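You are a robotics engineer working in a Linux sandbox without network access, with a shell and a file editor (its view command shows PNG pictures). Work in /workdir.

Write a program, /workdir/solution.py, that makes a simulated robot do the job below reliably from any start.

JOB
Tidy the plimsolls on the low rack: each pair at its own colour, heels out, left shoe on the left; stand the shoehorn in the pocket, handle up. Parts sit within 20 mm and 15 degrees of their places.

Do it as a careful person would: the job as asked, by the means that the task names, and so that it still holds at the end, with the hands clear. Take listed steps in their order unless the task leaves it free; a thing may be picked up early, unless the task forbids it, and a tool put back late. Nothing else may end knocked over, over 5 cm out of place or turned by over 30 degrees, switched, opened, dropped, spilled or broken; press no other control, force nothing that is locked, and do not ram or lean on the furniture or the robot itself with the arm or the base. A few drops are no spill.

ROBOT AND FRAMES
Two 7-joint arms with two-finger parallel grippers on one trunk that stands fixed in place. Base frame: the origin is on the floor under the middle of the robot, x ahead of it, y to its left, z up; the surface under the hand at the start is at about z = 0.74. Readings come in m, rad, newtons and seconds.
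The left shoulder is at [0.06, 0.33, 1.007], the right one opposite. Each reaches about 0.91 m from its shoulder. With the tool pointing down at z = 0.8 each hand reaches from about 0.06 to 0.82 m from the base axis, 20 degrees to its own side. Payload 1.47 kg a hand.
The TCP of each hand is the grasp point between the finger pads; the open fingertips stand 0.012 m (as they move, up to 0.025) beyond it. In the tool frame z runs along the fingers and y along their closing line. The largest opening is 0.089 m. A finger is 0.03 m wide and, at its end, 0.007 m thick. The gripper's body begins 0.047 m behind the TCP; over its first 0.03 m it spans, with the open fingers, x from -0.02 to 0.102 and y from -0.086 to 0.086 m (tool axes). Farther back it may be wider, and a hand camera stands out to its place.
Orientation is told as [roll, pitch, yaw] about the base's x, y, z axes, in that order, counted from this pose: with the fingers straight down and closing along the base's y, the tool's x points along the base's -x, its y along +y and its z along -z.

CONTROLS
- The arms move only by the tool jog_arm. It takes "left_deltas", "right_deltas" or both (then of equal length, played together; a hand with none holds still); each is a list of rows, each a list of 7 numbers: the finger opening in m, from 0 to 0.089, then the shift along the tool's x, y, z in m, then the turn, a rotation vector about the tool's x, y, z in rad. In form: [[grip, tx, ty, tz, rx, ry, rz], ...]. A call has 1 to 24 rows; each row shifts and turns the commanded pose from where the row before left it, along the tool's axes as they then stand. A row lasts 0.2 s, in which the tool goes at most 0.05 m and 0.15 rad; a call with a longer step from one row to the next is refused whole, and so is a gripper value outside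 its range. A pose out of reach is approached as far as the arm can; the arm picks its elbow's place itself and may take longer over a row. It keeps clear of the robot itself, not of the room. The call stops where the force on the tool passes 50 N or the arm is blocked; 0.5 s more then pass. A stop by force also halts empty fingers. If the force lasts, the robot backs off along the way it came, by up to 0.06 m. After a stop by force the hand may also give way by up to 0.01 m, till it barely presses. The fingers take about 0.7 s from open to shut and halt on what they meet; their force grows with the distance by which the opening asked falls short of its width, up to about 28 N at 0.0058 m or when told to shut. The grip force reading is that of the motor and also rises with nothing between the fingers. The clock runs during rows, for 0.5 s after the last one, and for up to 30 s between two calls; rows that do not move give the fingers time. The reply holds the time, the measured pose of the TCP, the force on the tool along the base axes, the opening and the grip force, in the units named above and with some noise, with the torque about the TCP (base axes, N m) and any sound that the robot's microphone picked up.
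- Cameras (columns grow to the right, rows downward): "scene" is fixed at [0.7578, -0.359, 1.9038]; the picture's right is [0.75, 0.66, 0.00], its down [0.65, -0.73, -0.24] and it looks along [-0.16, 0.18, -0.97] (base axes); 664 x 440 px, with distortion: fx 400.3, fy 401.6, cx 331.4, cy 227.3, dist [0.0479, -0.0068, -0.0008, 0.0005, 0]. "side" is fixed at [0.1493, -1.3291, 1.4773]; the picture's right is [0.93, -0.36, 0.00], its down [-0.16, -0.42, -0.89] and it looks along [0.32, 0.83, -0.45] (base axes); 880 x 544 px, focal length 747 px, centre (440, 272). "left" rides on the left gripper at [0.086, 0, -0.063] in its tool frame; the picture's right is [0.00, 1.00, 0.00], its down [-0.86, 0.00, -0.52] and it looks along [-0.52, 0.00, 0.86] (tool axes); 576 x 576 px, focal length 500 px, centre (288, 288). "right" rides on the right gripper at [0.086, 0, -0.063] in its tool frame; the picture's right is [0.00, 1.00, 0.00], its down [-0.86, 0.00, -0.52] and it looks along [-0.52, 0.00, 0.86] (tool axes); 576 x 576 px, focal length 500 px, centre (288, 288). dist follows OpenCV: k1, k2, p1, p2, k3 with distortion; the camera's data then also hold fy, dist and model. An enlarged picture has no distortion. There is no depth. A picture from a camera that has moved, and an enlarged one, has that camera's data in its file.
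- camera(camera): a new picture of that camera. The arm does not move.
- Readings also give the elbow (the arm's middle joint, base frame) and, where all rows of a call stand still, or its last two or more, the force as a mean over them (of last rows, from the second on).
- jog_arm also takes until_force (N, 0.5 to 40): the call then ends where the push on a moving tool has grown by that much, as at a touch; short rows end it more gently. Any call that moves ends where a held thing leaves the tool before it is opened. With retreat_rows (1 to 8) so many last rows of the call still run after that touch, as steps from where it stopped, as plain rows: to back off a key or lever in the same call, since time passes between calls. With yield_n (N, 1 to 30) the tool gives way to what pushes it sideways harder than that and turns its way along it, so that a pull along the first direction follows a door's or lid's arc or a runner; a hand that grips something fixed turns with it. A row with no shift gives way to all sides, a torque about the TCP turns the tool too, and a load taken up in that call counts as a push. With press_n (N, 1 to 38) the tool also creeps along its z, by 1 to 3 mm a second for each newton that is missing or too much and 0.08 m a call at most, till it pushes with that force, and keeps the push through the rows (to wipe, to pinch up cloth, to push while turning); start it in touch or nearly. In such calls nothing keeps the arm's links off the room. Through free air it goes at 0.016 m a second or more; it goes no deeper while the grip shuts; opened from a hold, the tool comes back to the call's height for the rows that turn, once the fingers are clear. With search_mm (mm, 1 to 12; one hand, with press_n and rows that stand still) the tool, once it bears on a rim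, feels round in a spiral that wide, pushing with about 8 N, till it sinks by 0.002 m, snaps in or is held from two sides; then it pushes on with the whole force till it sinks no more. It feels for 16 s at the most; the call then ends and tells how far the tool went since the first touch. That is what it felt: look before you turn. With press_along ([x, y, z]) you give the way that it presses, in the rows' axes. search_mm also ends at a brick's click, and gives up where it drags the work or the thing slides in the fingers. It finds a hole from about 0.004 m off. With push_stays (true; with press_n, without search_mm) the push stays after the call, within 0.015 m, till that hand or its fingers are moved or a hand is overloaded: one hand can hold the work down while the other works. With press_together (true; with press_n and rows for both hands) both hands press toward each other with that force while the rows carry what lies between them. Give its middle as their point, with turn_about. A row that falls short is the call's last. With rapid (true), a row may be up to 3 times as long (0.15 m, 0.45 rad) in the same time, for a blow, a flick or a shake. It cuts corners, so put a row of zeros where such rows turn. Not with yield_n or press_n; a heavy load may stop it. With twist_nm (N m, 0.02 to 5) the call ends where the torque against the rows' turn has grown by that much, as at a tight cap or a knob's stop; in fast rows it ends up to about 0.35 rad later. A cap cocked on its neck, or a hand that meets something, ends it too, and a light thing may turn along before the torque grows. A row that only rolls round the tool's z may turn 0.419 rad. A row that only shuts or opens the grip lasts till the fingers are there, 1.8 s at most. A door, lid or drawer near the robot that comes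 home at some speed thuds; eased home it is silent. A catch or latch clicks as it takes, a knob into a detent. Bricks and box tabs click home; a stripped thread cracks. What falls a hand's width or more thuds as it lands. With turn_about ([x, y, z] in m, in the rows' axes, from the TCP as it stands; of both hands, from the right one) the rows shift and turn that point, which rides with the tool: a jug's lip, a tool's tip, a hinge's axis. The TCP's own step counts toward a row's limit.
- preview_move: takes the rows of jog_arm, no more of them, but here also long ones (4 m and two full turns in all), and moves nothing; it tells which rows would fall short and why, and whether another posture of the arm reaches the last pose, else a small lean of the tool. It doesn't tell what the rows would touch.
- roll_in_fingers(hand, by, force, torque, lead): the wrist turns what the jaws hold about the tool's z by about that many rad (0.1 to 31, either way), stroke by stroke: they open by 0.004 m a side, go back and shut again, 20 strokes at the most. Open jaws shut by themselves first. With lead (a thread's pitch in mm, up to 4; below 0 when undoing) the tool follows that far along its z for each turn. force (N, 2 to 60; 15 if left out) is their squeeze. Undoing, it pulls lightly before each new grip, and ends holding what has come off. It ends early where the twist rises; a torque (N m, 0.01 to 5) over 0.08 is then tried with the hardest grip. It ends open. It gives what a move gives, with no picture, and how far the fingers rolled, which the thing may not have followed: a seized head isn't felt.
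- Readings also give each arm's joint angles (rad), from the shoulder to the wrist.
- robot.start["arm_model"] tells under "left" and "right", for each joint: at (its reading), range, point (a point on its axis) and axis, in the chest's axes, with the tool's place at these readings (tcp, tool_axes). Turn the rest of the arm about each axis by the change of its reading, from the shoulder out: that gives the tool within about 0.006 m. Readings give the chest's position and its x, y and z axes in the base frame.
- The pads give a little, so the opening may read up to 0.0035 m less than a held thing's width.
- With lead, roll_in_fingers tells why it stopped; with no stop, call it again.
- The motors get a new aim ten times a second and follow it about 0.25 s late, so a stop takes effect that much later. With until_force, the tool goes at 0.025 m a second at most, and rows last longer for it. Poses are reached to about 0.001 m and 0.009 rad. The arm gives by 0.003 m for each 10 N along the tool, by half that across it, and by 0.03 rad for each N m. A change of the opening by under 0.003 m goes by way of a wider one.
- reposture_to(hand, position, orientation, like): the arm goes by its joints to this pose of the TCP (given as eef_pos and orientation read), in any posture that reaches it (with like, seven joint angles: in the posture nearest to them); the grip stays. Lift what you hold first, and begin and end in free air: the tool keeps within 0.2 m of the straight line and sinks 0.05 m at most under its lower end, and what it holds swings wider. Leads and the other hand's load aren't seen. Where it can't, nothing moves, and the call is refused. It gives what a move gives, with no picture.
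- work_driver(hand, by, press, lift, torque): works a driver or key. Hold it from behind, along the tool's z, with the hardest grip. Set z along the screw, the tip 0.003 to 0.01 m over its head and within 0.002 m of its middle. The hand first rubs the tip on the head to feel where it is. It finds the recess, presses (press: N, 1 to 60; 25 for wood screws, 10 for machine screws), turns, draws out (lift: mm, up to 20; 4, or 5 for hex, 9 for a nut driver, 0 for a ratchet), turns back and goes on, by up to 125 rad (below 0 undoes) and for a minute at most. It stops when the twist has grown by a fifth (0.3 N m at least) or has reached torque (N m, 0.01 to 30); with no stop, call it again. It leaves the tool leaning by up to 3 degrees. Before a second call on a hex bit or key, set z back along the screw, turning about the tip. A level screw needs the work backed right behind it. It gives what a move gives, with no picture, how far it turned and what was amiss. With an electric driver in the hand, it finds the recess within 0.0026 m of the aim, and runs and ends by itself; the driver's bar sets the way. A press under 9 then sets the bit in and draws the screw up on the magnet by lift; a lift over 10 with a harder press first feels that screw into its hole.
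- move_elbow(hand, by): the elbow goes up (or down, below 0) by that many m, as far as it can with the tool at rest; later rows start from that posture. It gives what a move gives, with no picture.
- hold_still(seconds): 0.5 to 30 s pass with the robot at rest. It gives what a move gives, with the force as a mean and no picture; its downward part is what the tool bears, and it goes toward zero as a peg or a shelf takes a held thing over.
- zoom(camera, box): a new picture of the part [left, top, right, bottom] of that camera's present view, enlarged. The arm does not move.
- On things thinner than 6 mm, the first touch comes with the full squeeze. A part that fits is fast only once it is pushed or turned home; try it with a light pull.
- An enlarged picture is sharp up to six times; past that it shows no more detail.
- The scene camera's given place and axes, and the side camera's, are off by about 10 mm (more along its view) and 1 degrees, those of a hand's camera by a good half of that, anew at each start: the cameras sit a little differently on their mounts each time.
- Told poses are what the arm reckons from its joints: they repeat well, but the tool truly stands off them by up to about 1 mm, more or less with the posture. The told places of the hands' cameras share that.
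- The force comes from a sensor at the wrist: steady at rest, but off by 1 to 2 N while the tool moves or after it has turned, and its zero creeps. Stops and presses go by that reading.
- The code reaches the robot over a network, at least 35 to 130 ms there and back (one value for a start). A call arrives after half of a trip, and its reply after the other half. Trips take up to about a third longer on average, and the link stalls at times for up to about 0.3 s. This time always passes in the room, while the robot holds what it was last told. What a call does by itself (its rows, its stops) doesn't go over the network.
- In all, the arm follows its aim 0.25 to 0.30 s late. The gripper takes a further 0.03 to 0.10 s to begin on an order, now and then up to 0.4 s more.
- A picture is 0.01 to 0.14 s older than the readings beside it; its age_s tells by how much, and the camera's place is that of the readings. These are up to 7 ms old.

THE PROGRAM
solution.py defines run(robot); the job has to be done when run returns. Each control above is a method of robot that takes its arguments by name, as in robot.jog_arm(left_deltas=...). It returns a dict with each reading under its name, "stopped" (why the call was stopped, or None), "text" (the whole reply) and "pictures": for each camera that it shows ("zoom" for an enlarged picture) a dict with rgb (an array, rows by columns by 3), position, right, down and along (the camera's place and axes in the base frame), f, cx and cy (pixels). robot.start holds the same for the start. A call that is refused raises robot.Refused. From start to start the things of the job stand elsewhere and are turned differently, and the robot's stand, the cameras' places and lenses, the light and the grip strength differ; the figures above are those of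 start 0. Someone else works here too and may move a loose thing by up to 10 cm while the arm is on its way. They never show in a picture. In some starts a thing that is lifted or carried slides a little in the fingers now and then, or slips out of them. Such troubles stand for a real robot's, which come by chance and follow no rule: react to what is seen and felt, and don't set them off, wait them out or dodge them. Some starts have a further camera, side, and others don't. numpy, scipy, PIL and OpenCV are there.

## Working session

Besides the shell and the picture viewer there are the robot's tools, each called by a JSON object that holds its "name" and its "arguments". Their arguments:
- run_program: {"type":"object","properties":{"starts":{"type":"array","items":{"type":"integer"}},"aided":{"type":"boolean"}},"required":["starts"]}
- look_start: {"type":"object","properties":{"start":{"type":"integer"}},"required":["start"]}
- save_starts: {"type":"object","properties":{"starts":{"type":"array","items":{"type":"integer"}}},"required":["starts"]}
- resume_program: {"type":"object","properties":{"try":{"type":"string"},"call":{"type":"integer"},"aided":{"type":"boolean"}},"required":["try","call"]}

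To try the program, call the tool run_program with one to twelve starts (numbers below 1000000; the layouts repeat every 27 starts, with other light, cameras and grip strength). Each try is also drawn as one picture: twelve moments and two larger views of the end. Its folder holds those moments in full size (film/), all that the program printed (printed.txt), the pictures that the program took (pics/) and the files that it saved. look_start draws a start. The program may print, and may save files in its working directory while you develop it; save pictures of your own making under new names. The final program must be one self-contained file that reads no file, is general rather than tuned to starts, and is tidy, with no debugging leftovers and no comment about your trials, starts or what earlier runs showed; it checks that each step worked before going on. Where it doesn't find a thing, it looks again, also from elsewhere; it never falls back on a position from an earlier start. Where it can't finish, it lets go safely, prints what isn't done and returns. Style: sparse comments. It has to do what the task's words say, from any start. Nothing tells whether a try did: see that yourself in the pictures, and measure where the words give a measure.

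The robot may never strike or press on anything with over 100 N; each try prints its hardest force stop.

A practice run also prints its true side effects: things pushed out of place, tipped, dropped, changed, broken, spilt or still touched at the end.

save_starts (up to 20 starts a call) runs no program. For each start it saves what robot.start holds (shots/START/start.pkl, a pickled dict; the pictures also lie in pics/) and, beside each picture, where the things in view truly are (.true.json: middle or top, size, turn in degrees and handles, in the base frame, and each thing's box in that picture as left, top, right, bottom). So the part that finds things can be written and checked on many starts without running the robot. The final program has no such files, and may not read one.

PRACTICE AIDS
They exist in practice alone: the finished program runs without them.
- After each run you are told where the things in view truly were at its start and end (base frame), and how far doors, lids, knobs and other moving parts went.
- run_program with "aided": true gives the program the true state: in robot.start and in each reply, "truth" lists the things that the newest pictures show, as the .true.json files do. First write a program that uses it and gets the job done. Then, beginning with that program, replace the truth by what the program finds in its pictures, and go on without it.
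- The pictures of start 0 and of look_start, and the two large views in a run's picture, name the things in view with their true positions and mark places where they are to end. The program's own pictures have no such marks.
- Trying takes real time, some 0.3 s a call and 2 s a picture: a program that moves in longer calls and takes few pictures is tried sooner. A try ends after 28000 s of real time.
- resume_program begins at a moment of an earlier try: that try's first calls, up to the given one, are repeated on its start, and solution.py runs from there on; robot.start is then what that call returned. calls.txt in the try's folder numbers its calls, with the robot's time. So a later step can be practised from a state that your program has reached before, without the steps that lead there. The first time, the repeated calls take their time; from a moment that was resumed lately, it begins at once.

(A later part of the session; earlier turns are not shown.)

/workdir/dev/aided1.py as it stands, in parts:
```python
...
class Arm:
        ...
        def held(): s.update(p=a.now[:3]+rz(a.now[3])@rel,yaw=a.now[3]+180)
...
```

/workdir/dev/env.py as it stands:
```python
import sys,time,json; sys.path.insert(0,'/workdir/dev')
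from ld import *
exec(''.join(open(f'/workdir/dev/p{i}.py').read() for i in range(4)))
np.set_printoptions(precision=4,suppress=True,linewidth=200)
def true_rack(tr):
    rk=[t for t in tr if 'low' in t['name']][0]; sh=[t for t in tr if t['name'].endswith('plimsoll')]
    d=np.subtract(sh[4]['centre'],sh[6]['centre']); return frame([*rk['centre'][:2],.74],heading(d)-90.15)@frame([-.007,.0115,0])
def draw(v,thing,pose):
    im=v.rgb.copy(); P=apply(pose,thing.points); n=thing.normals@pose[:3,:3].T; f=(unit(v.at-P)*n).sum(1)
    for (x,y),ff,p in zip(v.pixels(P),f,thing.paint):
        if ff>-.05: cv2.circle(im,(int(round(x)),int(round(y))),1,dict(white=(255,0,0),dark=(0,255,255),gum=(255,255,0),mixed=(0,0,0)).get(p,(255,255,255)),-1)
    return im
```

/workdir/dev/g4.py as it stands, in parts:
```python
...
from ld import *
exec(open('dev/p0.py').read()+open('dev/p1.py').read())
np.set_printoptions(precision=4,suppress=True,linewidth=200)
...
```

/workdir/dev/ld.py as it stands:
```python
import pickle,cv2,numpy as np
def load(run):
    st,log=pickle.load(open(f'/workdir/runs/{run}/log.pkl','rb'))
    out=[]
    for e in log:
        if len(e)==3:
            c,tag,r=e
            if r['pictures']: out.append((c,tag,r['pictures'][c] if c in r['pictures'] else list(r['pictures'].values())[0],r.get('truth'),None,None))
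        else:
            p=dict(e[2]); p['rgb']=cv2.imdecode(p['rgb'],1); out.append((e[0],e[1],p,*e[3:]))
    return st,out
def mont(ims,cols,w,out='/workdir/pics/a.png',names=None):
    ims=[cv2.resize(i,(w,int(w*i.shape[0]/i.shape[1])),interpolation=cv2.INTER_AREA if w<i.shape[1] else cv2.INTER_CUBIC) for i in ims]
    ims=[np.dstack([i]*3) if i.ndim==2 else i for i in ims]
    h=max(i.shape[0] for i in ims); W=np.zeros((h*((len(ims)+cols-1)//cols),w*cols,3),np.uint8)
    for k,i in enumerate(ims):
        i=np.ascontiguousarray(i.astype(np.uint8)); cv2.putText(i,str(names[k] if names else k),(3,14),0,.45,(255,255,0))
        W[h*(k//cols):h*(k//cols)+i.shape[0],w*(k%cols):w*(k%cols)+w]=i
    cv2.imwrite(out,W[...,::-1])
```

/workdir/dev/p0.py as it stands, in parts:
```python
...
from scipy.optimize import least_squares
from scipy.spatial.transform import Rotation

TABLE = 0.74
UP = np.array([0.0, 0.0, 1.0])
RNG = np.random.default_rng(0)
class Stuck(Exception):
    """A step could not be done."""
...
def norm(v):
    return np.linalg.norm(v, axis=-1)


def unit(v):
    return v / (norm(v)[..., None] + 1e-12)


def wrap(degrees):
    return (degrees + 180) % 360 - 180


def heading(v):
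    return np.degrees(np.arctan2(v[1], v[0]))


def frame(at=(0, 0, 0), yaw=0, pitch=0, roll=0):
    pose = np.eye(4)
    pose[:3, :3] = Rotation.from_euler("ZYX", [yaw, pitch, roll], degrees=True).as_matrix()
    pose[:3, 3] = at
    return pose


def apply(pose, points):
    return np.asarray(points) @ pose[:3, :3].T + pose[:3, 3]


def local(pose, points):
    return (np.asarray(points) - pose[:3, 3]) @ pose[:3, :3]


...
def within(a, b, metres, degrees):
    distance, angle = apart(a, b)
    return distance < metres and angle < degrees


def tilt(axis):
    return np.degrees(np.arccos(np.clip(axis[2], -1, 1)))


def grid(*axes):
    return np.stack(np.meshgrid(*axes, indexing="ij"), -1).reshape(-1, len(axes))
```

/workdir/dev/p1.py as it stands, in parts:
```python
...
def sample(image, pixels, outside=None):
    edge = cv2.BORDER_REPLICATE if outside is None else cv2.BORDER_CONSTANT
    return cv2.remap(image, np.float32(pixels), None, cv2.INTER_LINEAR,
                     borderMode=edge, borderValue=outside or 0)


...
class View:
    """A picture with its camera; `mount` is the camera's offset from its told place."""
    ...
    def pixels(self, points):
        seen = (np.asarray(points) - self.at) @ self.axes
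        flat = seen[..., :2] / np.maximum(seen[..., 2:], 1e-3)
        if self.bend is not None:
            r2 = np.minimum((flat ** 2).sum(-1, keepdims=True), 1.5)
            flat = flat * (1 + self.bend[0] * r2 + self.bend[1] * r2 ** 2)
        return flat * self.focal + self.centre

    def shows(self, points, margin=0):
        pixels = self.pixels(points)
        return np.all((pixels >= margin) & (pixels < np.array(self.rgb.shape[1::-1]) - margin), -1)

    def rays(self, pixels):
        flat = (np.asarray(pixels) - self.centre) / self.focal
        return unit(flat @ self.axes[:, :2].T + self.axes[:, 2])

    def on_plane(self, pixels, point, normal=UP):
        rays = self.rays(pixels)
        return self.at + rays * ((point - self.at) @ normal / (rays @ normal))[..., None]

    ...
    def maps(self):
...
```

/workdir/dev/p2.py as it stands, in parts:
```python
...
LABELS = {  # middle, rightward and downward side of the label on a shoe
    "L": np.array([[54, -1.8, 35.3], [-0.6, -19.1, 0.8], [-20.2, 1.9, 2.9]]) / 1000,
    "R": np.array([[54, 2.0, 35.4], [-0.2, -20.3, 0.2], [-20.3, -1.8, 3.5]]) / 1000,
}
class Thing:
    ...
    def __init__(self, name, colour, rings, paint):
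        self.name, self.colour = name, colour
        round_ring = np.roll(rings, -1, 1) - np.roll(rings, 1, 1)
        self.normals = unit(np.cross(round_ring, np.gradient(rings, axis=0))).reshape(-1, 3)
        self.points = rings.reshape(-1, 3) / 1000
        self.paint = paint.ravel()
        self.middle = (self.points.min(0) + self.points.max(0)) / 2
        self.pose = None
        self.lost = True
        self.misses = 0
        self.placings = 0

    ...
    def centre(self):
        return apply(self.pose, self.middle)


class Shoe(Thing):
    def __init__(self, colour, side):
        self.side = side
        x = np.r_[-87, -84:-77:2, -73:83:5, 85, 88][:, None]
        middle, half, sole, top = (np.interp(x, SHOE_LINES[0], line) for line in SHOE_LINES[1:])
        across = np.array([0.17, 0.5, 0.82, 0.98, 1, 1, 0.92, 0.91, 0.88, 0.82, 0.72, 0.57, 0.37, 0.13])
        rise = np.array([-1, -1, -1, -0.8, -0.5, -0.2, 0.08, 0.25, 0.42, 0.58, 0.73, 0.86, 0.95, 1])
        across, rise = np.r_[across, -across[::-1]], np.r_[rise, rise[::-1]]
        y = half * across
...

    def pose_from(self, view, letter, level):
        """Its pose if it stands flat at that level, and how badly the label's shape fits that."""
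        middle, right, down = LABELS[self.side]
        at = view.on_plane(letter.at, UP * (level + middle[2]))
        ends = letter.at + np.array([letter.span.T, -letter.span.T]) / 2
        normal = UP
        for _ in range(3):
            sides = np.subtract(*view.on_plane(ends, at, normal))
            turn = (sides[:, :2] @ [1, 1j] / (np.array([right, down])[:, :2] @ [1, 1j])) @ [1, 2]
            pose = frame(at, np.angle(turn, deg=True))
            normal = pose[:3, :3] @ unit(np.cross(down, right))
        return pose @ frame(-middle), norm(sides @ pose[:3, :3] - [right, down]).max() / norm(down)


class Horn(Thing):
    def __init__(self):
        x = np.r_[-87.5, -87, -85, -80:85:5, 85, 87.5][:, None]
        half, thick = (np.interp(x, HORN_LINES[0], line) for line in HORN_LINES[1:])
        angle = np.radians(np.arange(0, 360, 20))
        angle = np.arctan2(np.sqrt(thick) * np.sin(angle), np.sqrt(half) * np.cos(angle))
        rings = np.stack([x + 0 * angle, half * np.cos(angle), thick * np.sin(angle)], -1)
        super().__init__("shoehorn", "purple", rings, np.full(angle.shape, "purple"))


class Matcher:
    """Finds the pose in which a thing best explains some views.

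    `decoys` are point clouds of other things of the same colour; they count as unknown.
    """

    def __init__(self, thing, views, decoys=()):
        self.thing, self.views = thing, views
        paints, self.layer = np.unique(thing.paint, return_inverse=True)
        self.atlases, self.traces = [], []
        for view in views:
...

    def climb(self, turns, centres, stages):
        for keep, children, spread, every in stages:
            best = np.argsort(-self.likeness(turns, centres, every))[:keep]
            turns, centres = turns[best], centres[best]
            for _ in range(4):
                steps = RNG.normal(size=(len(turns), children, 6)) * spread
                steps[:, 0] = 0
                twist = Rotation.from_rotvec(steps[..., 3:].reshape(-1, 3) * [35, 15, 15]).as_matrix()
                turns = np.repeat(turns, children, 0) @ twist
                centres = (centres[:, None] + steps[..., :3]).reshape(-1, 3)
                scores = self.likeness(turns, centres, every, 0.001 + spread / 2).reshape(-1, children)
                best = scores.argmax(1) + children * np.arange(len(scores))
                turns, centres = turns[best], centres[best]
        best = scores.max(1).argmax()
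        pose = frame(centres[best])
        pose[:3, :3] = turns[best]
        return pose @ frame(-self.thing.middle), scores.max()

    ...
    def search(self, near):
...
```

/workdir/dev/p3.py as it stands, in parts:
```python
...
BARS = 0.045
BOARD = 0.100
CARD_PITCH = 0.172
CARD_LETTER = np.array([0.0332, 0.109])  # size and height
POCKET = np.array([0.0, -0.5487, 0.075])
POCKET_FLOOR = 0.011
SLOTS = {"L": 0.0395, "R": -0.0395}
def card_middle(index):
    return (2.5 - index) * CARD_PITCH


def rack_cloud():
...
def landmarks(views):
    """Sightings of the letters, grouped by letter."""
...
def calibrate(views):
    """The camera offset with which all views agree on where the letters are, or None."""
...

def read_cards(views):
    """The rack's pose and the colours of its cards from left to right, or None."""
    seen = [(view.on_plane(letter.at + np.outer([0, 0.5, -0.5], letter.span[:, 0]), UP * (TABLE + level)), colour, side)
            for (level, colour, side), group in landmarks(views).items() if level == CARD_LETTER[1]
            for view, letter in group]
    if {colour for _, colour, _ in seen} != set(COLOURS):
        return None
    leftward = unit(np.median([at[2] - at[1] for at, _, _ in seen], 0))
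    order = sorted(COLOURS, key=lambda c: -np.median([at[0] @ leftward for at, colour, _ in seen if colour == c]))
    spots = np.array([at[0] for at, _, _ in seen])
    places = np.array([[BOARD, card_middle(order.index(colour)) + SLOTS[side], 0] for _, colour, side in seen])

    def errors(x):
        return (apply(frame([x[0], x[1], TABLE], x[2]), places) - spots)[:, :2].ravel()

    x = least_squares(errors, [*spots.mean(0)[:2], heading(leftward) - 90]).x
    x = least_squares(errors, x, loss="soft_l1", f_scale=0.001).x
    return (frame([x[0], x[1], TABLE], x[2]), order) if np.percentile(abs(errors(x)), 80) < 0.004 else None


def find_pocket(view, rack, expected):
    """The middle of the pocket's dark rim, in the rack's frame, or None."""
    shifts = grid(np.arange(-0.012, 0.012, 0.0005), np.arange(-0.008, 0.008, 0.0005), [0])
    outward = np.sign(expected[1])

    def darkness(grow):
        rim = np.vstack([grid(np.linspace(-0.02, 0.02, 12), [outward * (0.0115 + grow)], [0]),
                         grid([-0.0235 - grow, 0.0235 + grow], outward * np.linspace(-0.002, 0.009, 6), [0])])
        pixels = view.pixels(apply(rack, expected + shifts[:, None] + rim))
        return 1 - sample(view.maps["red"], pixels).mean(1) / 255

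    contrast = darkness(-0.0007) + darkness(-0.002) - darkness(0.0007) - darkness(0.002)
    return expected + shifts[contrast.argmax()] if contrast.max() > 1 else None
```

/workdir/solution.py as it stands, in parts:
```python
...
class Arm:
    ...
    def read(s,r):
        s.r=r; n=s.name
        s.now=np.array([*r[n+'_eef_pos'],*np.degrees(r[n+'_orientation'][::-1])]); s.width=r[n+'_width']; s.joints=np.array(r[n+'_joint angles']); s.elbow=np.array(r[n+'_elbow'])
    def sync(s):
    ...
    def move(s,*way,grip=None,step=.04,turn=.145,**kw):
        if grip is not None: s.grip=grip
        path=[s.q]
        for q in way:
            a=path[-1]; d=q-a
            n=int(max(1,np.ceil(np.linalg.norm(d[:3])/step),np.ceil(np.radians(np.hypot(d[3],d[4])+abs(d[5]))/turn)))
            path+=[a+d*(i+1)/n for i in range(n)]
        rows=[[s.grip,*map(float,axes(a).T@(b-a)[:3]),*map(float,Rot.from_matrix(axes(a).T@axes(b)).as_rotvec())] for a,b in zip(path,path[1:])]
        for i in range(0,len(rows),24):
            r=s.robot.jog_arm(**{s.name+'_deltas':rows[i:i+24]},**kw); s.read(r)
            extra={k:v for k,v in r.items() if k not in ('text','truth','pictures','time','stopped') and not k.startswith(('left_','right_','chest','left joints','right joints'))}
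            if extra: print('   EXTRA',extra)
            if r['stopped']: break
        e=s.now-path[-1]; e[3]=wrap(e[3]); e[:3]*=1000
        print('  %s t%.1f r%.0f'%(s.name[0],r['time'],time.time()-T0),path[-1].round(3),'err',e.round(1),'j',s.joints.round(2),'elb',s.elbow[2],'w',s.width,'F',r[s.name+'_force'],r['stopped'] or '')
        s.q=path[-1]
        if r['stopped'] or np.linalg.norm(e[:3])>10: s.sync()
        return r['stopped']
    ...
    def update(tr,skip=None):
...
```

View /workdir/pics/a.png

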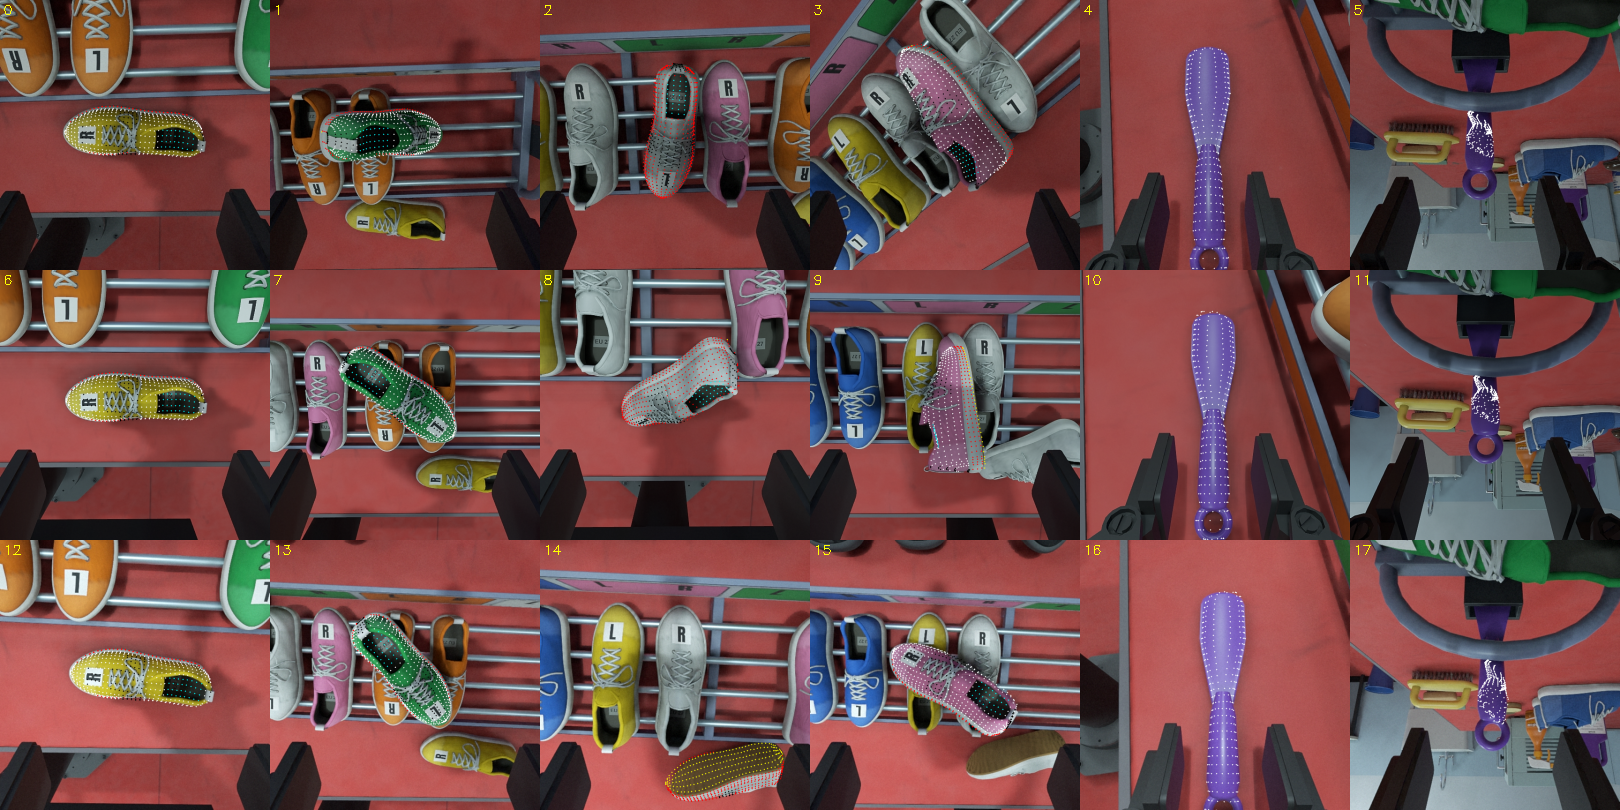

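```bash
cd /workdir && python - <<'EOF'
s=open('dev/p3.py').read()
a=s.index("def read_cards"); b=s.index("def find_pocket")
s=s[:a]+'''def read_cards(views, order=None):
    """The rack's pose and the colours of its cards from left to right, or None."""
    seen = [(view.on_plane(letter.at + np.outer([0, 0.5, -0.5], letter.span[:, 0]), UP * (TABLE + level)),
             colour, side)
            for (level, colour, side), group in landmarks(views).items() if level == CARD_LETTER[1]
            for view, letter in group]
    if len({colour for _, colour, _ in seen}) < (4 if order else len(COLOURS)):
        return None
    leftward = unit(np.median([at[2] - at[1] for at, _, _ in seen], 0))
    order = order or sorted(COLOURS, key=lambda c: -np.median([at[0] @ leftward for at, k, _ in seen if k == c]))
    spots = np.array([at[0] for at, _, _ in seen])
    places = np.array([[BOARD, card_middle(order.index(colour)) + SLOTS[side], 0] for _, colour, side in seen])

    def errors(x):
        return (apply(frame([x[0], x[1], TABLE], x[2]), places) - spots)[:, :2].ravel()

    x = least_squares(errors, [*spots.mean(0)[:2], heading(leftward) - 90]).x
    x = least_squares(errors, x, loss="soft_l1", f_scale=0.001).x
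    return (frame([x[0], x[1], TABLE], x[2]), order) if np.percentile(abs(errors(x)), 80) < 0.004 else None


'''+s[b:]
s+='''def table_depth(views, site):
    """How far the bare table reaches from the rack's middle line toward the robot."""
    depths = np.arange(0.17, 0.30, 0.002)
    spots = apply(site, grid(-depths, np.arange(-0.4, 0.4, 0.02), [0]))
    bare = np.max([sample(v.maps["red"], v.pixels(spots).reshape(len(depths), -1, 2), 0) for v in views], 0).mean(1)
    return depths[np.argmax(np.r_[bare[:-1] < 0.4 * bare[0], True])]


def purple_patches(view, site):
    """Middles of patches on the table that may be the shoehorn."""
    xs, ys = np.arange(-0.35, 0.15, 0.004), np.arange(-0.8, 0.8, 0.004)
    flat = sample(view.maps["purple"], view.pixels(apply(site, grid(xs, ys, [0.008]))).reshape(len(xs), -1, 2), 0)
    _, _, boxes, middles = cv2.connectedComponentsWithStats(np.uint8(flat > 150))
    return [apply(site, [xs[int(row)], ys[int(column)], 0.008])
            for box, (column, row) in zip(boxes[1:], middles[1:]) if 50 < box[4] < 450]


'''
open('dev/p3.py','w').write(s)
EOF
cat > dev/p4.py <<'EOF'
# ---------------------------------------------------------------- the arms
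# A stance is [x, y, z, yaw, pitch, roll] of a tool; its yaw is unwrapped as the wrist is wound.

DOWN = np.diag([-1.0, 1.0, -1.0, 1.0])
LENS = np.array([0.086, 0.0, -0.063])
GAZE = np.array([-0.517, 0.0, 0.856])
WIDE = 0.089
STRETCH = 0.635


class Slipped(Exception):
    """The held thing has left the hand."""


def tool(stance):
    return frame(stance[:3], *stance[3:]) @ DOWN


def stance_of(pose, yaw_near=0):
    yaw, pitch, roll = Rotation.from_matrix((pose @ DOWN)[:3, :3]).as_euler("ZYX", degrees=True)
    return np.array([*pose[:3, 3], yaw_near + wrap(yaw - yaw_near), pitch, roll])


def shifted(stance, by):
    return stance + np.r_[by, 0, 0, 0]


def raised(stance, height):
    return shifted(stance, UP * max(height - stance[2], 0))


def way_out(pose):
    """The steepest direction that keeps the fingers in their own planes."""
    return unit(UP - pose[2, 1] * pose[:3, 1])


def backed(stance, distance):
    return shifted(stance, distance * way_out(tool(stance)))


def hand_boxes(opening):
    """Boxes round the +y half of the fingers, camera and wrist, in the tool's frame."""
    tip, y = np.interp(opening, [0.032, 0.068, WIDE], [0.0246, 0.019, 0.012]), opening / 2
    return np.array([[[-0.0155, y, tip - 0.020], [0.0155, y + 0.007, tip]],
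                     [[-0.0155, y, tip - 0.040], [0.0155, y + 0.012, tip - 0.020]],
                     [[-0.018, y, tip - 0.052], [0.018, y + 0.019, tip - 0.040]],
                     [[-0.020, y, tip - 0.066], [0.020, y + 0.032, tip - 0.052]],
                     [[-0.020, 0, -0.080], [0.020, y + 0.045, tip - 0.066]],
                     [[0, 0, -0.120], [0.102, 0.045, -0.047]],
                     [[-0.060, 0, -0.320], [0.060, 0.055, -0.080]]])


def hand_corners(pose, opening):
    boxes = hand_boxes(opening)
    corners = np.where(grid(*[[0, 1]] * 3), boxes[:, 1:], boxes[:, :1]).reshape(-1, 3)
    return apply(pose, np.vstack([corners, corners * [1, -1, 1]]))


def hand_gap(pose, opening, cloud):
    points = local(pose, cloud)
    points[:, 1] = abs(points[:, 1])
    points = points[(points[:, 1] < 0.11) & (abs(points[:, 0]) < 0.12) & (points[:, 2] < 0.04), None]
    boxes = hand_boxes(opening)
    return np.maximum(boxes[:, 0] - points, points - boxes[:, 1]).max(2).min(initial=0.02)


def steps_between(a, b, step):
    d = b - a
    count = int(np.ceil(max(1, norm(d[:3]) / step, np.radians(norm(d[3:5]) + abs(d[5])) / 0.145)))
    return list(np.linspace(a, b, count + 1)[1:])


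class Arm:
    def __init__(self, robot, name):
        self.robot, self.name = robot, name
        self.side = 1 if name == "left" else -1
        self.shoulder = np.array([0.06, 0.33 * self.side, 1.007])
        self.rest = np.array([0.30, 0.50 * self.side, 1.06])
        self.mount = np.zeros(6)
        self.opening = WIDE
        self.held = None
        self.read(robot.start)

    def read(self, reply):
        self.joints = np.array(reply[self.name + "_joint angles"])
        self.width = reply[self.name + "_width"]
        stance = np.r_[reply[self.name + "_eef_pos"], np.degrees(reply[self.name + "_orientation"])[::-1]]
        self.stance = stance_of(tool(stance), self.azimuth(tool(stance)) + 180 + self.side * np.degrees(self.joints[6]))

    def wrist(self, pose):
        return pose[:3, 3] - 0.247 * pose[:3, 2] - self.shoulder

    def azimuth(self, pose):
        return heading(self.wrist(pose))

    def stretch(self, pose):
        wrist = self.wrist(pose) @ pose[:3, :3]
        return np.hypot(wrist[2], norm(wrist[:2]) - 0.076)

    def windings(self, pose):
        """The stances in which the last joint can give this pose, each with a cost."""
        for twist in (90, 270):
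            stance = stance_of(pose, self.azimuth(pose) + twist)
            wound = stance[3] - self.azimuth(pose) - 180
            excess = max(abs(wound) - 175, 0) * (1 if wound * self.side < 0 else 2)
            if excess < 25 and (wound < 0) == (twist < 180):
                yield 4 * excess, stance

    def rows(self, path):
        poses = [tool(stance) for stance in path]
        moves = [np.linalg.inv(a) @ b for a, b in zip(poses, poses[1:])]
        return {self.name + "_deltas": [[self.opening, *m[:3, 3].tolist(),
                                         *Rotation.from_matrix(m[:3, :3]).as_rotvec().tolist()] for m in moves]}

    def path(self, way, step):
        path = [self.stance]
        for stance in way:
            path += steps_between(path[-1], stance, step)
        return path

    def jog(self, path, **limits):
        reply = self.robot.jog_arm(**self.rows(path), **limits)
        self.read(reply)
        if self.held and ("left the tool" in (reply["stopped"] or "") or self.width < 0.004):
            raise Slipped
        return not reply["stopped"] and within(tool(self.stance), tool(path[-1]), 0.008, 3)

    def move(self, *way, step=0.048, **limits):
        """Go through these stances; tells whether the last one was reached."""
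        path = self.path(way, step)
        return all(self.jog(path[i:i + 25], **limits) for i in range(0, len(path) - 1, 24))

    def can_move(self, way):
        path = self.path(way, 0.048)
        picks = np.unique(np.linspace(0, len(path) - 1, 25).round().astype(int))
        try:
            reply = self.robot.preview_move(**self.rows([path[i] for i in picks]))
        except self.robot.Refused:
            return True
        return not any("fall short" in key for key in reply)

    def fingers(self, opening):
        self.opening = float(opening)
        self.jog([self.stance] * 2)

    def look(self):
        return View(self.robot.camera(camera=self.name)["pictures"][self.name], self.mount)

    def cramped(self):
        return abs(self.joints[2]) > 0.9

    def straighten(self):
        """Take the resting place with the elbow upright."""
        azimuth = heading(self.rest - self.shoulder)
        wound = np.clip(self.joints[6], -2.2, 2.2)
        yaw = np.radians(wrap(azimuth + 180 + self.side * np.degrees(wound)))
        try:
            self.read(self.robot.reposture_to(
                hand=self.name, position=self.rest.tolist(), orientation=[0.0, 0.0, float(yaw)],
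                like=[-float(np.radians(abs(azimuth))), -0.4, 0.0, 2.2, 0.0, 1.35, float(wound)]))
        except self.robot.Refused:
            self.read(self.robot.move_elbow(hand=self.name, by=0.2))


EOF
cat > dev/p5.py <<'EOF'
# ---------------------------------------------------------------- grasps

Grasp = namedtuple("Grasp", "key cost opening pose settled")
Move = namedtuple("Move", "cost thing arm grasp pick place goal")


def shoe_grasp(cost, opening, at, yaw, lean, roll):
    """A pinch round `at`; squeezed, the shoe settles with its sides or its sole on a pad."""
    def pose(angle):
        return frame(at, roll=angle) @ frame(yaw=yaw, pitch=lean) @ DOWN
    return Grasp((*at, yaw, lean, roll), cost, opening, pose(roll), pose(90 * round(roll / 90)))


def horn_grasp(cost, opening, x, yaw, lean, roll):
    height = 0.024 * np.cos(np.radians(lean)) + 0.0155 * np.sin(np.radians(abs(lean))) - 0.0055

    def pose(angle):
        return frame(roll=angle) @ frame([x, 0, height], yaw, lean) @ DOWN
    return Grasp((x, yaw, lean, roll), cost, opening, pose(roll), pose(roll / 2))


def final_grasps(thing):
    """Grasps with which a thing that lies flat can go straight to its place."""
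    if isinstance(thing, Horn):
        return [horn_grasp(4 * abs(lean - 48), opening, 0.058, 0, lean, 0)
                for lean, opening in ((48, 0.04), (54, 0.034), (42, 0.034))]
    y = 0.0025 if thing.side == "L" else -0.0025
    return [shoe_grasp(3 * abs(lean - 8) + extra, opening, (-0.014, y, z), 180, lean, 0)
            for lean in (8, 0, 18, -8, 28) for extra, opening, z in ((0, 0.064, 0.042), (40, 0.060, 0.052))]


def any_grasps(thing):
    """Grasps with which a thing can be brought to the table, however it lies."""
    if isinstance(thing, Horn):
        return [horn_grasp(abs(lean) + 4 * abs(roll) + yaw / 6 + 1000 * (x - 0.032), 0.029 if roll else 0.036,
                           x, yaw, lean, roll)
                for x in (0.032, 0.055) for yaw in (0, 180) for lean in (0, 25, -25, 50)
                for roll in (0, 12, -12, 22, -22, 35, -35)]
    grasps = final_grasps(thing) if thing.flat else []
    for roll, x, yaw, lean in itertools.product(range(-180, 180, 15), (-0.014, -0.045), (180, 0), (5, 30, -20)):
        skew = abs(roll - 90 * round(roll / 90))
        cost = 100 + 3 * skew + abs(roll) + 40 * (yaw == 0) + 60 * (x < -0.02) + abs(lean)
        if abs(roll) <= 30:
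            at = x, -0.012 * np.sin(np.radians(roll)), 0.044
            grasps.append(shoe_grasp(cost, 0.068 + skew / 4000, at, yaw, lean, roll))
        elif skew <= 30:
            at = x, -0.008 * np.sin(np.radians(roll)), 0.029
            grasps.append(shoe_grasp(cost, 0.082, at, yaw, lean, roll))
    return grasps


EOF
cat > dev/p6.py <<'EOF'
# ---------------------------------------------------------------- the job

BACK = 0.130  # the hands keep this side of whatever stands behind the rack
TRIES = 8


class Job:
    def __init__(self, robot):
        self.robot = robot
        self.arms = [Arm(robot, "left"), Arm(robot, "right")]
        self.active = self.arms[1]
        self.shoes = {(colour, side): Shoe(colour, side) for colour in COLOURS for side in SLOTS}
        self.horn = Horn()
        self.things = [*self.shoes.values(), self.horn]
        self.rack_points = rack_cloud()
        self.rack = self.order = self.pocket = None
        self.site = None  # the rack's frame, turned so that x points away from the robot
        self.depth = None
        self.horn_stands = False
        self.failures = Counter()

    # ---- room to move

    def known(self, *ignored):
        return [t for t in self.things if t.pose is not None and t not in ignored]

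    def travel_height(self, arm, stances):
        tops = [t.cloud()[:, 2].max() for t in self.known(arm.held) if not t.lost]
        top = max([TABLE + 0.132 + 0.05 * any(t.lost for t in self.things), *tops])
        hang = 0.042
        for stance in stances:
            hang = max(hang, stance[2] - hand_corners(tool(stance), arm.opening)[:, 2].min())
            if arm.held:
                hang = max(hang, stance[2] - apply(tool(stance) @ arm.held.grip, arm.held.points)[:, 2].min())
        return top + hang + 0.03

    def overhang(self, pose):
        return -1 if self.site is None else local(self.site, hand_corners(pose, WIDE))[:, 0].max() - BACK

    def route(self, arm, start, end):
        """Up, across and down to `end`, bent toward the robot where room or reach demand it."""
        height = self.travel_height(arm, np.linspace(start, end, 4))
        way = steps_between(raised(start, height), raised(end, height), 0.03 if arm.held else 0.046)
        for stance in way[:-1] if end[2] >= height else way:
            if self.overhang(tool(stance)) > 0:
                stance[:3] -= self.site[:3, 0] * self.overhang(tool(stance))
            stance[:2] -= unit(arm.wrist(tool(stance))[:2]) * 1.2 * max(arm.stretch(tool(stance)) - STRETCH, 0)
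        return [raised(start, height)] * int(start[2] < height - 0.004) + way + [end]

    def above(self, arm, stance):
        clear = backed(stance, 0.06)
        return raised(clear, self.travel_height(arm, [clear]))

    def travel(self, arm, stance):
        if arm.move(*self.route(arm, arm.stance, stance)):
            return True
        self.park(arm, straighten=True)
        return arm.move(*self.route(arm, arm.stance, stance))

    def park(self, arm, straighten=False):
        if norm(arm.stance[:3] - arm.rest) > 0.02:
            twist = np.clip(arm.stance[3] - arm.azimuth(tool(arm.stance)), 60, 300)
            stance = np.r_[arm.rest, heading(arm.rest - arm.shoulder) + twist, 0, 0]
            straighten |= not arm.move(*self.route(arm, arm.stance, stance))
        if straighten or arm.cramped():
            arm.straighten()

    def use(self, arm):
        self.park(self.arms[arm is self.arms[0]])
        if arm.cramped():
            self.park(arm)
        self.active = arm
        return arm

    def arm_near(self, point):
        return self.use(self.arms[int(point[1] + 0.06 * self.active.side < 0)])

    # ---- looking

    def look_at(self, arm, target, yaw, pitch, distance):
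        """A picture of the target, from as near the asked direction as room and reach allow."""
        options = []
        for lean, roll in grid(range(-30, 31, 5), range(-30, 31, 5)):
            pose = frame(target, heading(self.site[:, 0]) + yaw, pitch + lean, roll) @ DOWN
            pose = pose @ frame(-LENS - distance * GAZE)
            excess = max(arm.stretch(pose) - 0.62, 0) + 3 * max(self.overhang(pose), 0)
            options.append((np.hypot(lean, roll) + 3000 * excess, pose))
        pose = min(options, key=lambda o: o[0])[1]
        stance = min(arm.windings(pose), key=lambda w: 2 * w[0] + abs(w[1][3] - arm.stance[3]))[1]
        stance = shifted(stance, -self.site[:3, 0] * max(self.overhang(pose), 0))
        arm.opening = WIDE
        self.travel(arm, raised(stance, self.travel_height(arm, [stance])))
        return arm.look()

    def scene(self):
        for arm in self.arms:
            self.park(arm)
        return View(self.robot.camera(camera="scene")["pictures"]["scene"])

    def set_rack(self, rack):
        self.rack = rack
        self.site = rack @ frame(yaw=0 if rack[0, 0] > 0 else 180)
        self.pocket = None

    def survey(self):
        """Find the rack, true up the hand cameras, and read the cards and the shoes."""
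        scenes = [View(self.robot.start["pictures"]["scene"]), self.scene()]
        self.site = max(map(rough_rack, scenes), key=lambda found: found[0])[1]
        views = {arm: [] for arm in self.arms}
        for shift in (0, 0.05, -0.05):
            mounts = []
            for arm in self.arms:
                self.use(arm)
                inner, outer = 0.13 * arm.side - self.site[1, 3] / 2, 0.40 * arm.side
                middle = (inner + outer) / 2
                for along, yaw, pitch in ((inner, 20, 8), (outer, 30, 8), (middle, 90, 30),
                                          (inner, 180, 20), (outer, 180, 20), (middle, 270, 25)):
                    target = apply(self.site, [-0.02, along + shift, 0.07])
                    views[arm].append(self.look_at(arm, target, yaw * arm.side, pitch, 0.32))
                mounts.append(calibrate(views[arm]))
            seen = sum(views.values(), [])
            cards = all(mount is not None for mount in mounts) and read_cards(seen)
            if cards:
                break
        else:
            raise Stuck("the rack's cards could not be read")
        for arm, mount in zip(self.arms, mounts):
            arm.mount = mount
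        self.set_rack(cards[0])
        self.order = cards[1]
        self.depth = table_depth(seen, self.site)
        for shoe in self.shoes.values():
            self.settle(shoe, seen)
        self.find(self.horn, [spot for view in scenes[::-1] + seen for spot in purple_patches(view, self.site)])

    def sightings(self, view):
        """Shoes whose labels show them standing flat: pose and misfit of each."""
        found = {}
        for letter in view.letters:
            shoe = self.shoes.get((letter.around, letter.side))
            if shoe and letter.paper == "white" and tilt(-view.rays(letter.at)) < 45:
                pose, misfit = min((shoe.pose_from(view, letter, level) for level in (TABLE, TABLE + BARS)),
                                   key=lambda fit: fit[1])
                if misfit < 0.11 and view.shows(apply(pose, LABELS[shoe.side][0]), 25):
                    found[shoe] = pose, misfit
        return found

    def settle(self, shoe, views):
        """Accept a shoe as standing flat where two views agree on it."""
        seen = sorted(filter(None, (self.sightings(view).get(shoe) for view in views)), key=lambda fit: fit[1])
        for (a, _), (b, _) in itertools.combinations(seen, 2):
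            if within(a, b, 0.005, 5):
                shoe.found(a, flat=True)
                return True
        return False

    def observe(self, view):
        """Bring the standing shoes up to date; gives those that the view confirms."""
        confirmed = []
        for shoe, (pose, misfit) in self.sightings(view).items():
            if shoe.lost or not shoe.flat or any(within(pose, t.pose, 0.015, 20) for t in self.known(shoe)):
                continue
            if misfit < 0.05 or not within(pose, shoe.pose, 0.006, 5):
                shoe.pose = pose
            confirmed.append(shoe)
        return confirmed

    def matcher(self, thing, views):
        decoys = [t.cloud() for t in self.known(thing) if t.colour == thing.colour and not t.lost]
        if thing.colour in self.order:
            along = card_middle(self.order.index(thing.colour)) + np.array([-0.08, 0.08])
            card = apply(self.rack, grid([BOARD], along, [0.059, 0.125]))
            decoys.append(card)
        return Matcher(thing, views, decoys)

    def examine(self, thing, spot):
        """Look at a spot from three sides; where the thing seems to lie nearby, look there."""
        for _ in range(3):
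            arm, views = self.arm_near(spot), []
            for yaw in (90, 180, 270) if arm.stance[3] < 180 else (270, 180, 90):
                views.append(self.look_at(arm, spot, yaw, 15, 0.31))
                self.observe(views[-1])
                if thing is not self.horn and self.settle(thing, views):
                    return True
            pose, likeness = self.matcher(thing, views).search(spot)
            centre = apply(pose, thing.middle)
            if likeness > 0.52 and norm(centre - spot) < 0.06:
                thing.matched(pose)
                return True
            if likeness < 0.42 or norm(centre - spot) < 0.01:
                break
            spot = centre
        return False

    def places_to_search(self, thing, hints):
        yield from sorted(hints, key=lambda spot: norm(spot - self.site[:3, 3]) // 0.6)
        if thing.pose is not None:
            yield np.r_[thing.centre()[:2], TABLE + 0.06]
        if thing is self.horn:
            yield from purple_patches(self.scene(), self.site)
        sweep = apply(self.site, grid([-0.1], np.linspace(-0.55, 0.55, 5), [0.05]))
        yield from sorted(sweep, key=lambda spot: norm(spot - self.active.stance[:3]))

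    def find(self, thing, hints=()):
        searched = []
        for spot in self.places_to_search(thing, hints):
            if all(norm(spot - other) > 0.06 for other in searched):
                if self.examine(thing, spot):
                    return True
                searched.append(spot)
        thing.pose = None
        thing.misses += TRIES // 2
        return False

    def confirm(self, thing, view):
        """Whether the view shows the thing where it is thought to be."""
        if thing.flat and thing is not self.horn:
            before = thing.pose
            if thing in self.observe(view):
                return within(before, thing.pose, 0.010, 8)
        return self.matcher(thing, [view]).score(thing.pose) > 0.45

    # ---- planning

    def home(self, shoe):
        return self.rack @ frame([-0.002, card_middle(self.order.index(shoe.colour)) + SLOTS[shoe.side], BARS])

    def at_home(self, shoe):
        slack = (0.007, 5) if shoe.placings < 3 else (0.014, 10)
        return not shoe.lost and within(shoe.pose, self.home(shoe), *slack)

    def in_the_way(self, thing, pose, gap):
        outline = KDTree(apply(pose, thing.points)[:, :2])
        return [t for t in self.known(thing)
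                if norm(t.centre() - pose[:3, 3]) < 0.25 and outline.query(t.cloud()[:, :2])[0].min() < gap]

    def obstacles(self, *ignored):
        return np.vstack([apply(self.rack, self.rack_points), *(t.cloud() for t in self.known(*ignored))])

    def stances(self, pose, opening, cloud):
        """Each arm's ways of bringing its open hand to this pose: cost, arm, stance."""
        lean = tilt(-pose[:, 2])
        if lean > 56 or self.overhang(pose) > 0:
            return []
        out = way_out(pose)
        lift = max(TABLE + 0.002 - hand_corners(pose, opening)[:, 2].min(), 0) / out[2]
        if lift > opening / 3:
            return []
        pose = frame(lift * out) @ pose
        gap = min(hand_gap(frame(d * out) @ pose, opening, cloud) for d in (0, 0.04))
        if gap < -0.001:
            return []
        cost = 4000 * lift + 20000 * max(0.005 - gap, 0) + lean / 2
        high = frame(0.06 * out + UP * max(TABLE + 0.15 - pose[2, 3], 0.02)) @ pose
        found = []
        for arm in self.arms:
            stretch = max(arm.stretch(pose), arm.stretch(high))
            if stretch < STRETCH and norm(arm.wrist(pose)[:2]) > 0.2:
                reach = 100 * stretch + 3000 * max(stretch - 0.58, 0)
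                found += [(cost + reach + winding, arm, stance) for winding, stance in arm.windings(pose)]
        return found

    def picks(self, thing, pose, grasps):
        cloud = self.obstacles(thing)
        cloud = cloud[norm(cloud - pose[:3, 3]) < 0.3]
        picks = [(grasp, self.stances(pose @ grasp.pose, grasp.opening, cloud)) for grasp in grasps]
        return [pick for pick in picks if pick[1]]

    def best_move(self, thing, picks, goal, gone=()):
        cloud = self.obstacles(thing, *gone)
        cloud = cloud[norm(cloud - goal[:3, 3]) < 0.3]
        moves = []
        for grasp, starts in picks:
            ends = self.stances(goal @ grasp.settled, grasp.opening, cloud)
            for (first, arm, pick), (second, same, place) in itertools.product(starts, ends):
                if arm is same:
                    cost = grasp.cost + first + second + abs(place[3] - pick[3]) / 2
                    cost += 150 * self.failures[thing, arm, grasp.key] + 40 * self.failures[thing, arm]
                    moves.append(Move(cost, thing, arm, grasp, pick, place, goal))
        return min(moves, key=lambda move: move.cost, default=None)

    def final_move(self, thing, pose):
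        """The move that takes a thing from this pose to its place once that is vacant."""
        picks = self.picks(thing, pose, final_grasps(thing))
        if thing is not self.horn:
            home = self.home(thing)
            return self.best_move(thing, picks, home, self.in_the_way(thing, home, 0.002))
        pocket = POCKET if self.pocket is None else self.pocket
        foot = frame([*pocket[:2], POCKET_FLOOR + 0.004], 90 * np.sign(pocket[1]), -90)
        return self.best_move(thing, picks, self.rack @ foot @ frame([0.0875, 0, 0.001]))

    def table_move(self, thing):
        """A move to a bare spot of the table, if possible one from which the thing can go to its place."""
        picks = self.picks(thing, thing.pose, any_grasps(thing))
        picks.sort(key=lambda p: p[0].cost + min(cost + 150 * self.failures[thing, arm, p[0].key]
                                                 for cost, arm, _ in p[1]))
        target = apply(self.rack, POCKET) if thing is self.horn else self.home(thing)[:3, 3]
        near_side = local(self.site, apply(self.rack, [BOARD, 0, 0]))[0] < 0
        lane = min(0.20 if near_side or not thing.flat else 0.175, self.depth - 0.04)
        moves = []
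        for along, yaw in grid(np.arange(-0.5, 0.51, 0.05), [90, -90]) if picks else ():
            spot = thing.lying(self.site @ frame([-lane, along, 0], yaw))
            if self.in_the_way(thing, spot, 0.04):
                continue
            goals = [(abs(roll), thing.rolled(spot, roll)) for roll in thing.release_rolls()]
            for roll, move in [(roll, self.best_move(thing, picks[:14], goal)) for roll, goal in goals]:
                if move:
                    onward = self.final_move(thing, spot)
                    detour = norm(spot[:3, 3] - thing.centre()) + norm(spot[:3, 3] - target)
                    extra = 3 * roll + 300 * detour + (onward.cost if onward else 1500)
                    moves.append((move.cost + extra + 60 * thing.misses * RNG.random(), move))
        return min(moves, key=lambda m: m[0])[1] if moves else None

    def next_shoe_move(self):
        todo = [s for s in self.shoes.values() if not s.lost and not self.at_home(s) and s.misses < TRIES]
        for shoe in sorted((s for s in todo if not s.flat), key=lambda s: -s.centre()[2]):
            move = self.table_move(shoe)
            if move:
                return move
        direct = {shoe: self.final_move(shoe, shoe.pose) for shoe in todo if shoe.flat}
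        blockers = {shoe: self.in_the_way(shoe, self.home(shoe), 0.001) for shoe in direct}
        ready = [move for shoe, move in direct.items() if move and not blockers[shoe]]
        if ready:
            return min(ready, key=lambda m: m.cost / 10 + 100 * (m.arm is not self.active) + 4000 * m.pick[2])
        movable = [shoe for shoe in direct if not blockers[shoe]]
        movable += sorted((t for t in self.things if t.misses < TRIES and any(t in b for b in blockers.values())),
                          key=lambda t: (t not in direct, direct.get(t) is not None))
        return next(filter(None, map(self.table_move, movable)), None)

    # ---- handling

    def perform(self, move):
        arm, thing = self.use(move.arm), move.thing
        try:
            done = self.within_reach(move) and self.pick_up(move)
            if done:
                done = self.insert(move) if tilt(move.goal[:, 0]) < 45 else self.set_down(move)
            if arm.held:
                self.put_back(move)
        except Slipped:
            thing.pose, thing.lost = tool(arm.stance) @ thing.grip, True
            arm.held = None
            arm.fingers(move.grasp.opening)
            arm.move(shifted(arm.stance, 0.03 * UP))
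            return
        if not done:
            thing.misses += 1
            self.failures.update([(thing, arm), (thing, arm, move.grasp.key)])

    def within_reach(self, move):
        arm = move.arm
        start, end = self.above(arm, move.pick), self.above(arm, move.place)
        for last_try in (False, True):
            if arm.can_move([*self.route(arm, arm.stance, start), move.pick, start,
                             *self.route(arm, start, end), move.place]):
                return True
            if not last_try:
                self.park(arm, straighten=True)
        return False

    def pick_up(self, move):
        arm, thing, planned = move.arm, move.thing, move.thing.pose
        arm.opening = move.grasp.opening
        if not self.travel(arm, self.above(arm, move.pick)):
            return False
        if not self.confirm(thing, arm.look()):
            thing.lost = thing.pose is planned
            return False
        pick = stance_of(thing.pose @ np.linalg.inv(planned) @ tool(move.pick), move.pick[3])
        feel = 0.006 if thing is self.horn and thing.flat else 0
        if arm.move(backed(pick, 0.06), step=0.03):
            if not arm.move(backed(pick, -feel), step=0.005, until_force=3 if feel else 6):
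                arm.move(backed(arm.stance, 0.003))
        if norm(arm.stance[:3] - pick[:3]) < (0.006 if feel else 0.012) and self.confirm(thing, arm.look()):
            hand = tool(arm.stance)
            arm.fingers(0)
            if 0.012 < arm.width < move.grasp.opening - 0.003:
                thing.grip = np.linalg.inv(move.grasp.settled) @ move.grasp.pose @ np.linalg.inv(hand) @ thing.pose
                arm.held = thing
                arm.move(backed(arm.stance, 0.06), step=0.02)
                return True
            arm.fingers(move.grasp.opening)
        arm.move(backed(arm.stance, 0.06), step=0.02)
        thing.lost = True
        return False

    def slide_of(self, shoe, arm):
        """How far a held shoe has slid toward its toe."""
        view, pose = arm.look(), tool(arm.stance) @ shoe.grip
        middle, _, down = LABELS[shoe.side]
        for letter in view.letters:
            ends = letter.at + np.outer([0, 0.5, -0.5], letter.span[:, 1])
            at, low, high = local(pose, view.on_plane(ends, apply(pose, middle), pose[:3, 2]))
            if letter.side == shoe.side and norm(at - middle) < 0.04 and norm(low - high) > 0.7 * norm(down):
                return at[0] - middle[0]
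        return 0

    def lower_and_release(self, arm, stance, opening):
        thing = arm.held
        arm.move(shifted(stance, 0.065 * UP), step=0.025)
        arm.move(shifted(stance, -(0.003 if thing.flat else 0.012) * UP), step=0.005, until_force=4)
        thing.pose, thing.lost = tool(arm.stance) @ thing.grip, True
        arm.held = None
        arm.fingers(opening)
        arm.move(backed(arm.stance, 0.06), step=0.02)

    def set_down(self, move):
        arm, thing, place = move.arm, move.thing, move.place
        if not self.travel(arm, self.above(arm, place)):
            return False
        if thing is self.horn:
            self.lower_and_release(arm, place, move.grasp.opening)
            return True
        self.lower_and_release(arm, shifted(place, -self.slide_of(thing, arm) * move.goal[:3, 0]), move.grasp.opening)
        thing.placings += within(move.goal, self.home(thing), 0.001, 1)
        thing.lost = False
        arm.move(self.above(arm, place), step=0.03)
        view = arm.look()
        self.observe(view)
        pose, misfit = self.sightings(view).get(thing, (thing.pose, 1))
        thing.found(pose, flat=True)
        thing.lost = misfit > 0.08
        return True

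    def put_back(self, move):
        self.travel(move.arm, self.above(move.arm, move.pick))
        self.lower_and_release(move.arm, move.pick, move.grasp.opening)

    # ---- the shoehorn

    def locate_pocket(self):
        for end, pitch in itertools.product((1, -1), (33, 40)):
            expected = POCKET * [1, end, 1]
            spot = apply(self.rack, expected)
            view = self.look_at(self.arm_near(spot), spot, 90 * np.sign(local(self.site, spot)[1]), pitch, 0.26)
            self.pocket = find_pocket(view, self.rack, expected)
            if self.pocket is not None:
                return
        raise Stuck("the pocket was not found")

    def regauge(self, arm):
        """Measure how the shoehorn now sits between the pads."""
        horn, hand = self.horn, tool(arm.stance)
        matcher, pivot = Matcher(horn, [arm.look()]), frame([0.05, 0, 0])
        before, best = hand @ horn.grip, np.zeros(3)

        def slid(x, z, pitch):
            return before @ pivot @ frame([x, 0, z], pitch=pitch) @ np.linalg.inv(pivot)

        for spread in (1, 1, 0.5, 0.25, 0.12, 0.06):
            slides = np.vstack([best, best + spread * RNG.normal(size=(300, 3)) * [0.012, 0.002, 10]])
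            scores = matcher.scores([slid(*s) for s in slides], rim=0.001) - 2 * abs(slides[:, 1])
            best = slides[scores.argmax()]
        if scores.max() > matcher.scores([before], rim=0.001)[0] + 0.05:
            horn.grip = np.linalg.inv(hand) @ slid(*best)

    def insert(self, move):
        arm, horn = move.arm, self.horn
        outward = self.rack[:3, 1] * np.sign(self.pocket[1])
        beside = apply(self.site, [-0.15, local(self.site, move.place[:3])[1], 0])
        beside = np.r_[beside, move.place[3], move.pick[4] / 2, 0]
        if not (self.travel(arm, self.above(arm, beside)) and self.travel(arm, shifted(move.place, 0.135 * UP))):
            return False
        for nudge in (0, -0.004, 0.004, -0.008, 0.008):
            self.regauge(arm)
            seat = shifted(stance_of(move.goal @ np.linalg.inv(horn.grip), move.place[3]), nudge * outward)
            if not within(tool(seat), tool(move.place), 0.035, 15):
                return False
            seat = raised(seat, move.place[2])
            arm.move(shifted(seat, 0.125 * UP), step=0.02)
            rim = [shifted(seat, height * UP) for height in np.arange(0.068, 0.045, -0.002)]
            arm.move(*rim, seat, step=0.01, until_force=3)
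            if arm.stance[2] - seat[2] < 0.02 and self.blade_in_pocket(arm.look()):
                horn.found(move.goal, flat=False)
                arm.held = None
                arm.fingers(0.06)
                arm.move(shifted(arm.stance, -0.06 * tool(arm.stance)[:3, 2]), step=0.02)
                self.check_horn()
                return self.horn_stands
            arm.move(raised(arm.stance, seat[2] + 0.135), step=0.02)
        return False

    def blade_in_pocket(self, view):
        mouth = apply(self.rack, self.pocket + grid(np.linspace(-0.005, 0.005, 5), [-0.003, 0, 0.003], [0]))
        return sample(view.maps["purple"], view.pixels(mouth)[None], 0).mean() > 100

    def check_horn(self):
        """Look from two sides for a handle that stands out of the pocket at the right height."""
        spot = apply(self.rack, self.pocket + [0, 0, 0.06])
        arm, end = self.arm_near(spot), np.sign(local(self.site, spot)[1])
        views = [self.look_at(arm, spot, yaw * end, -5, 0.25) for yaw in (90, 30)]
        handle = grid([0], [0], [0.135, 0.14, 0.145, 0.15, 0.195, 0.2])
        best = 0
        for pitch, roll in grid(range(-8, 9, 2), range(-8, 9, 2)):
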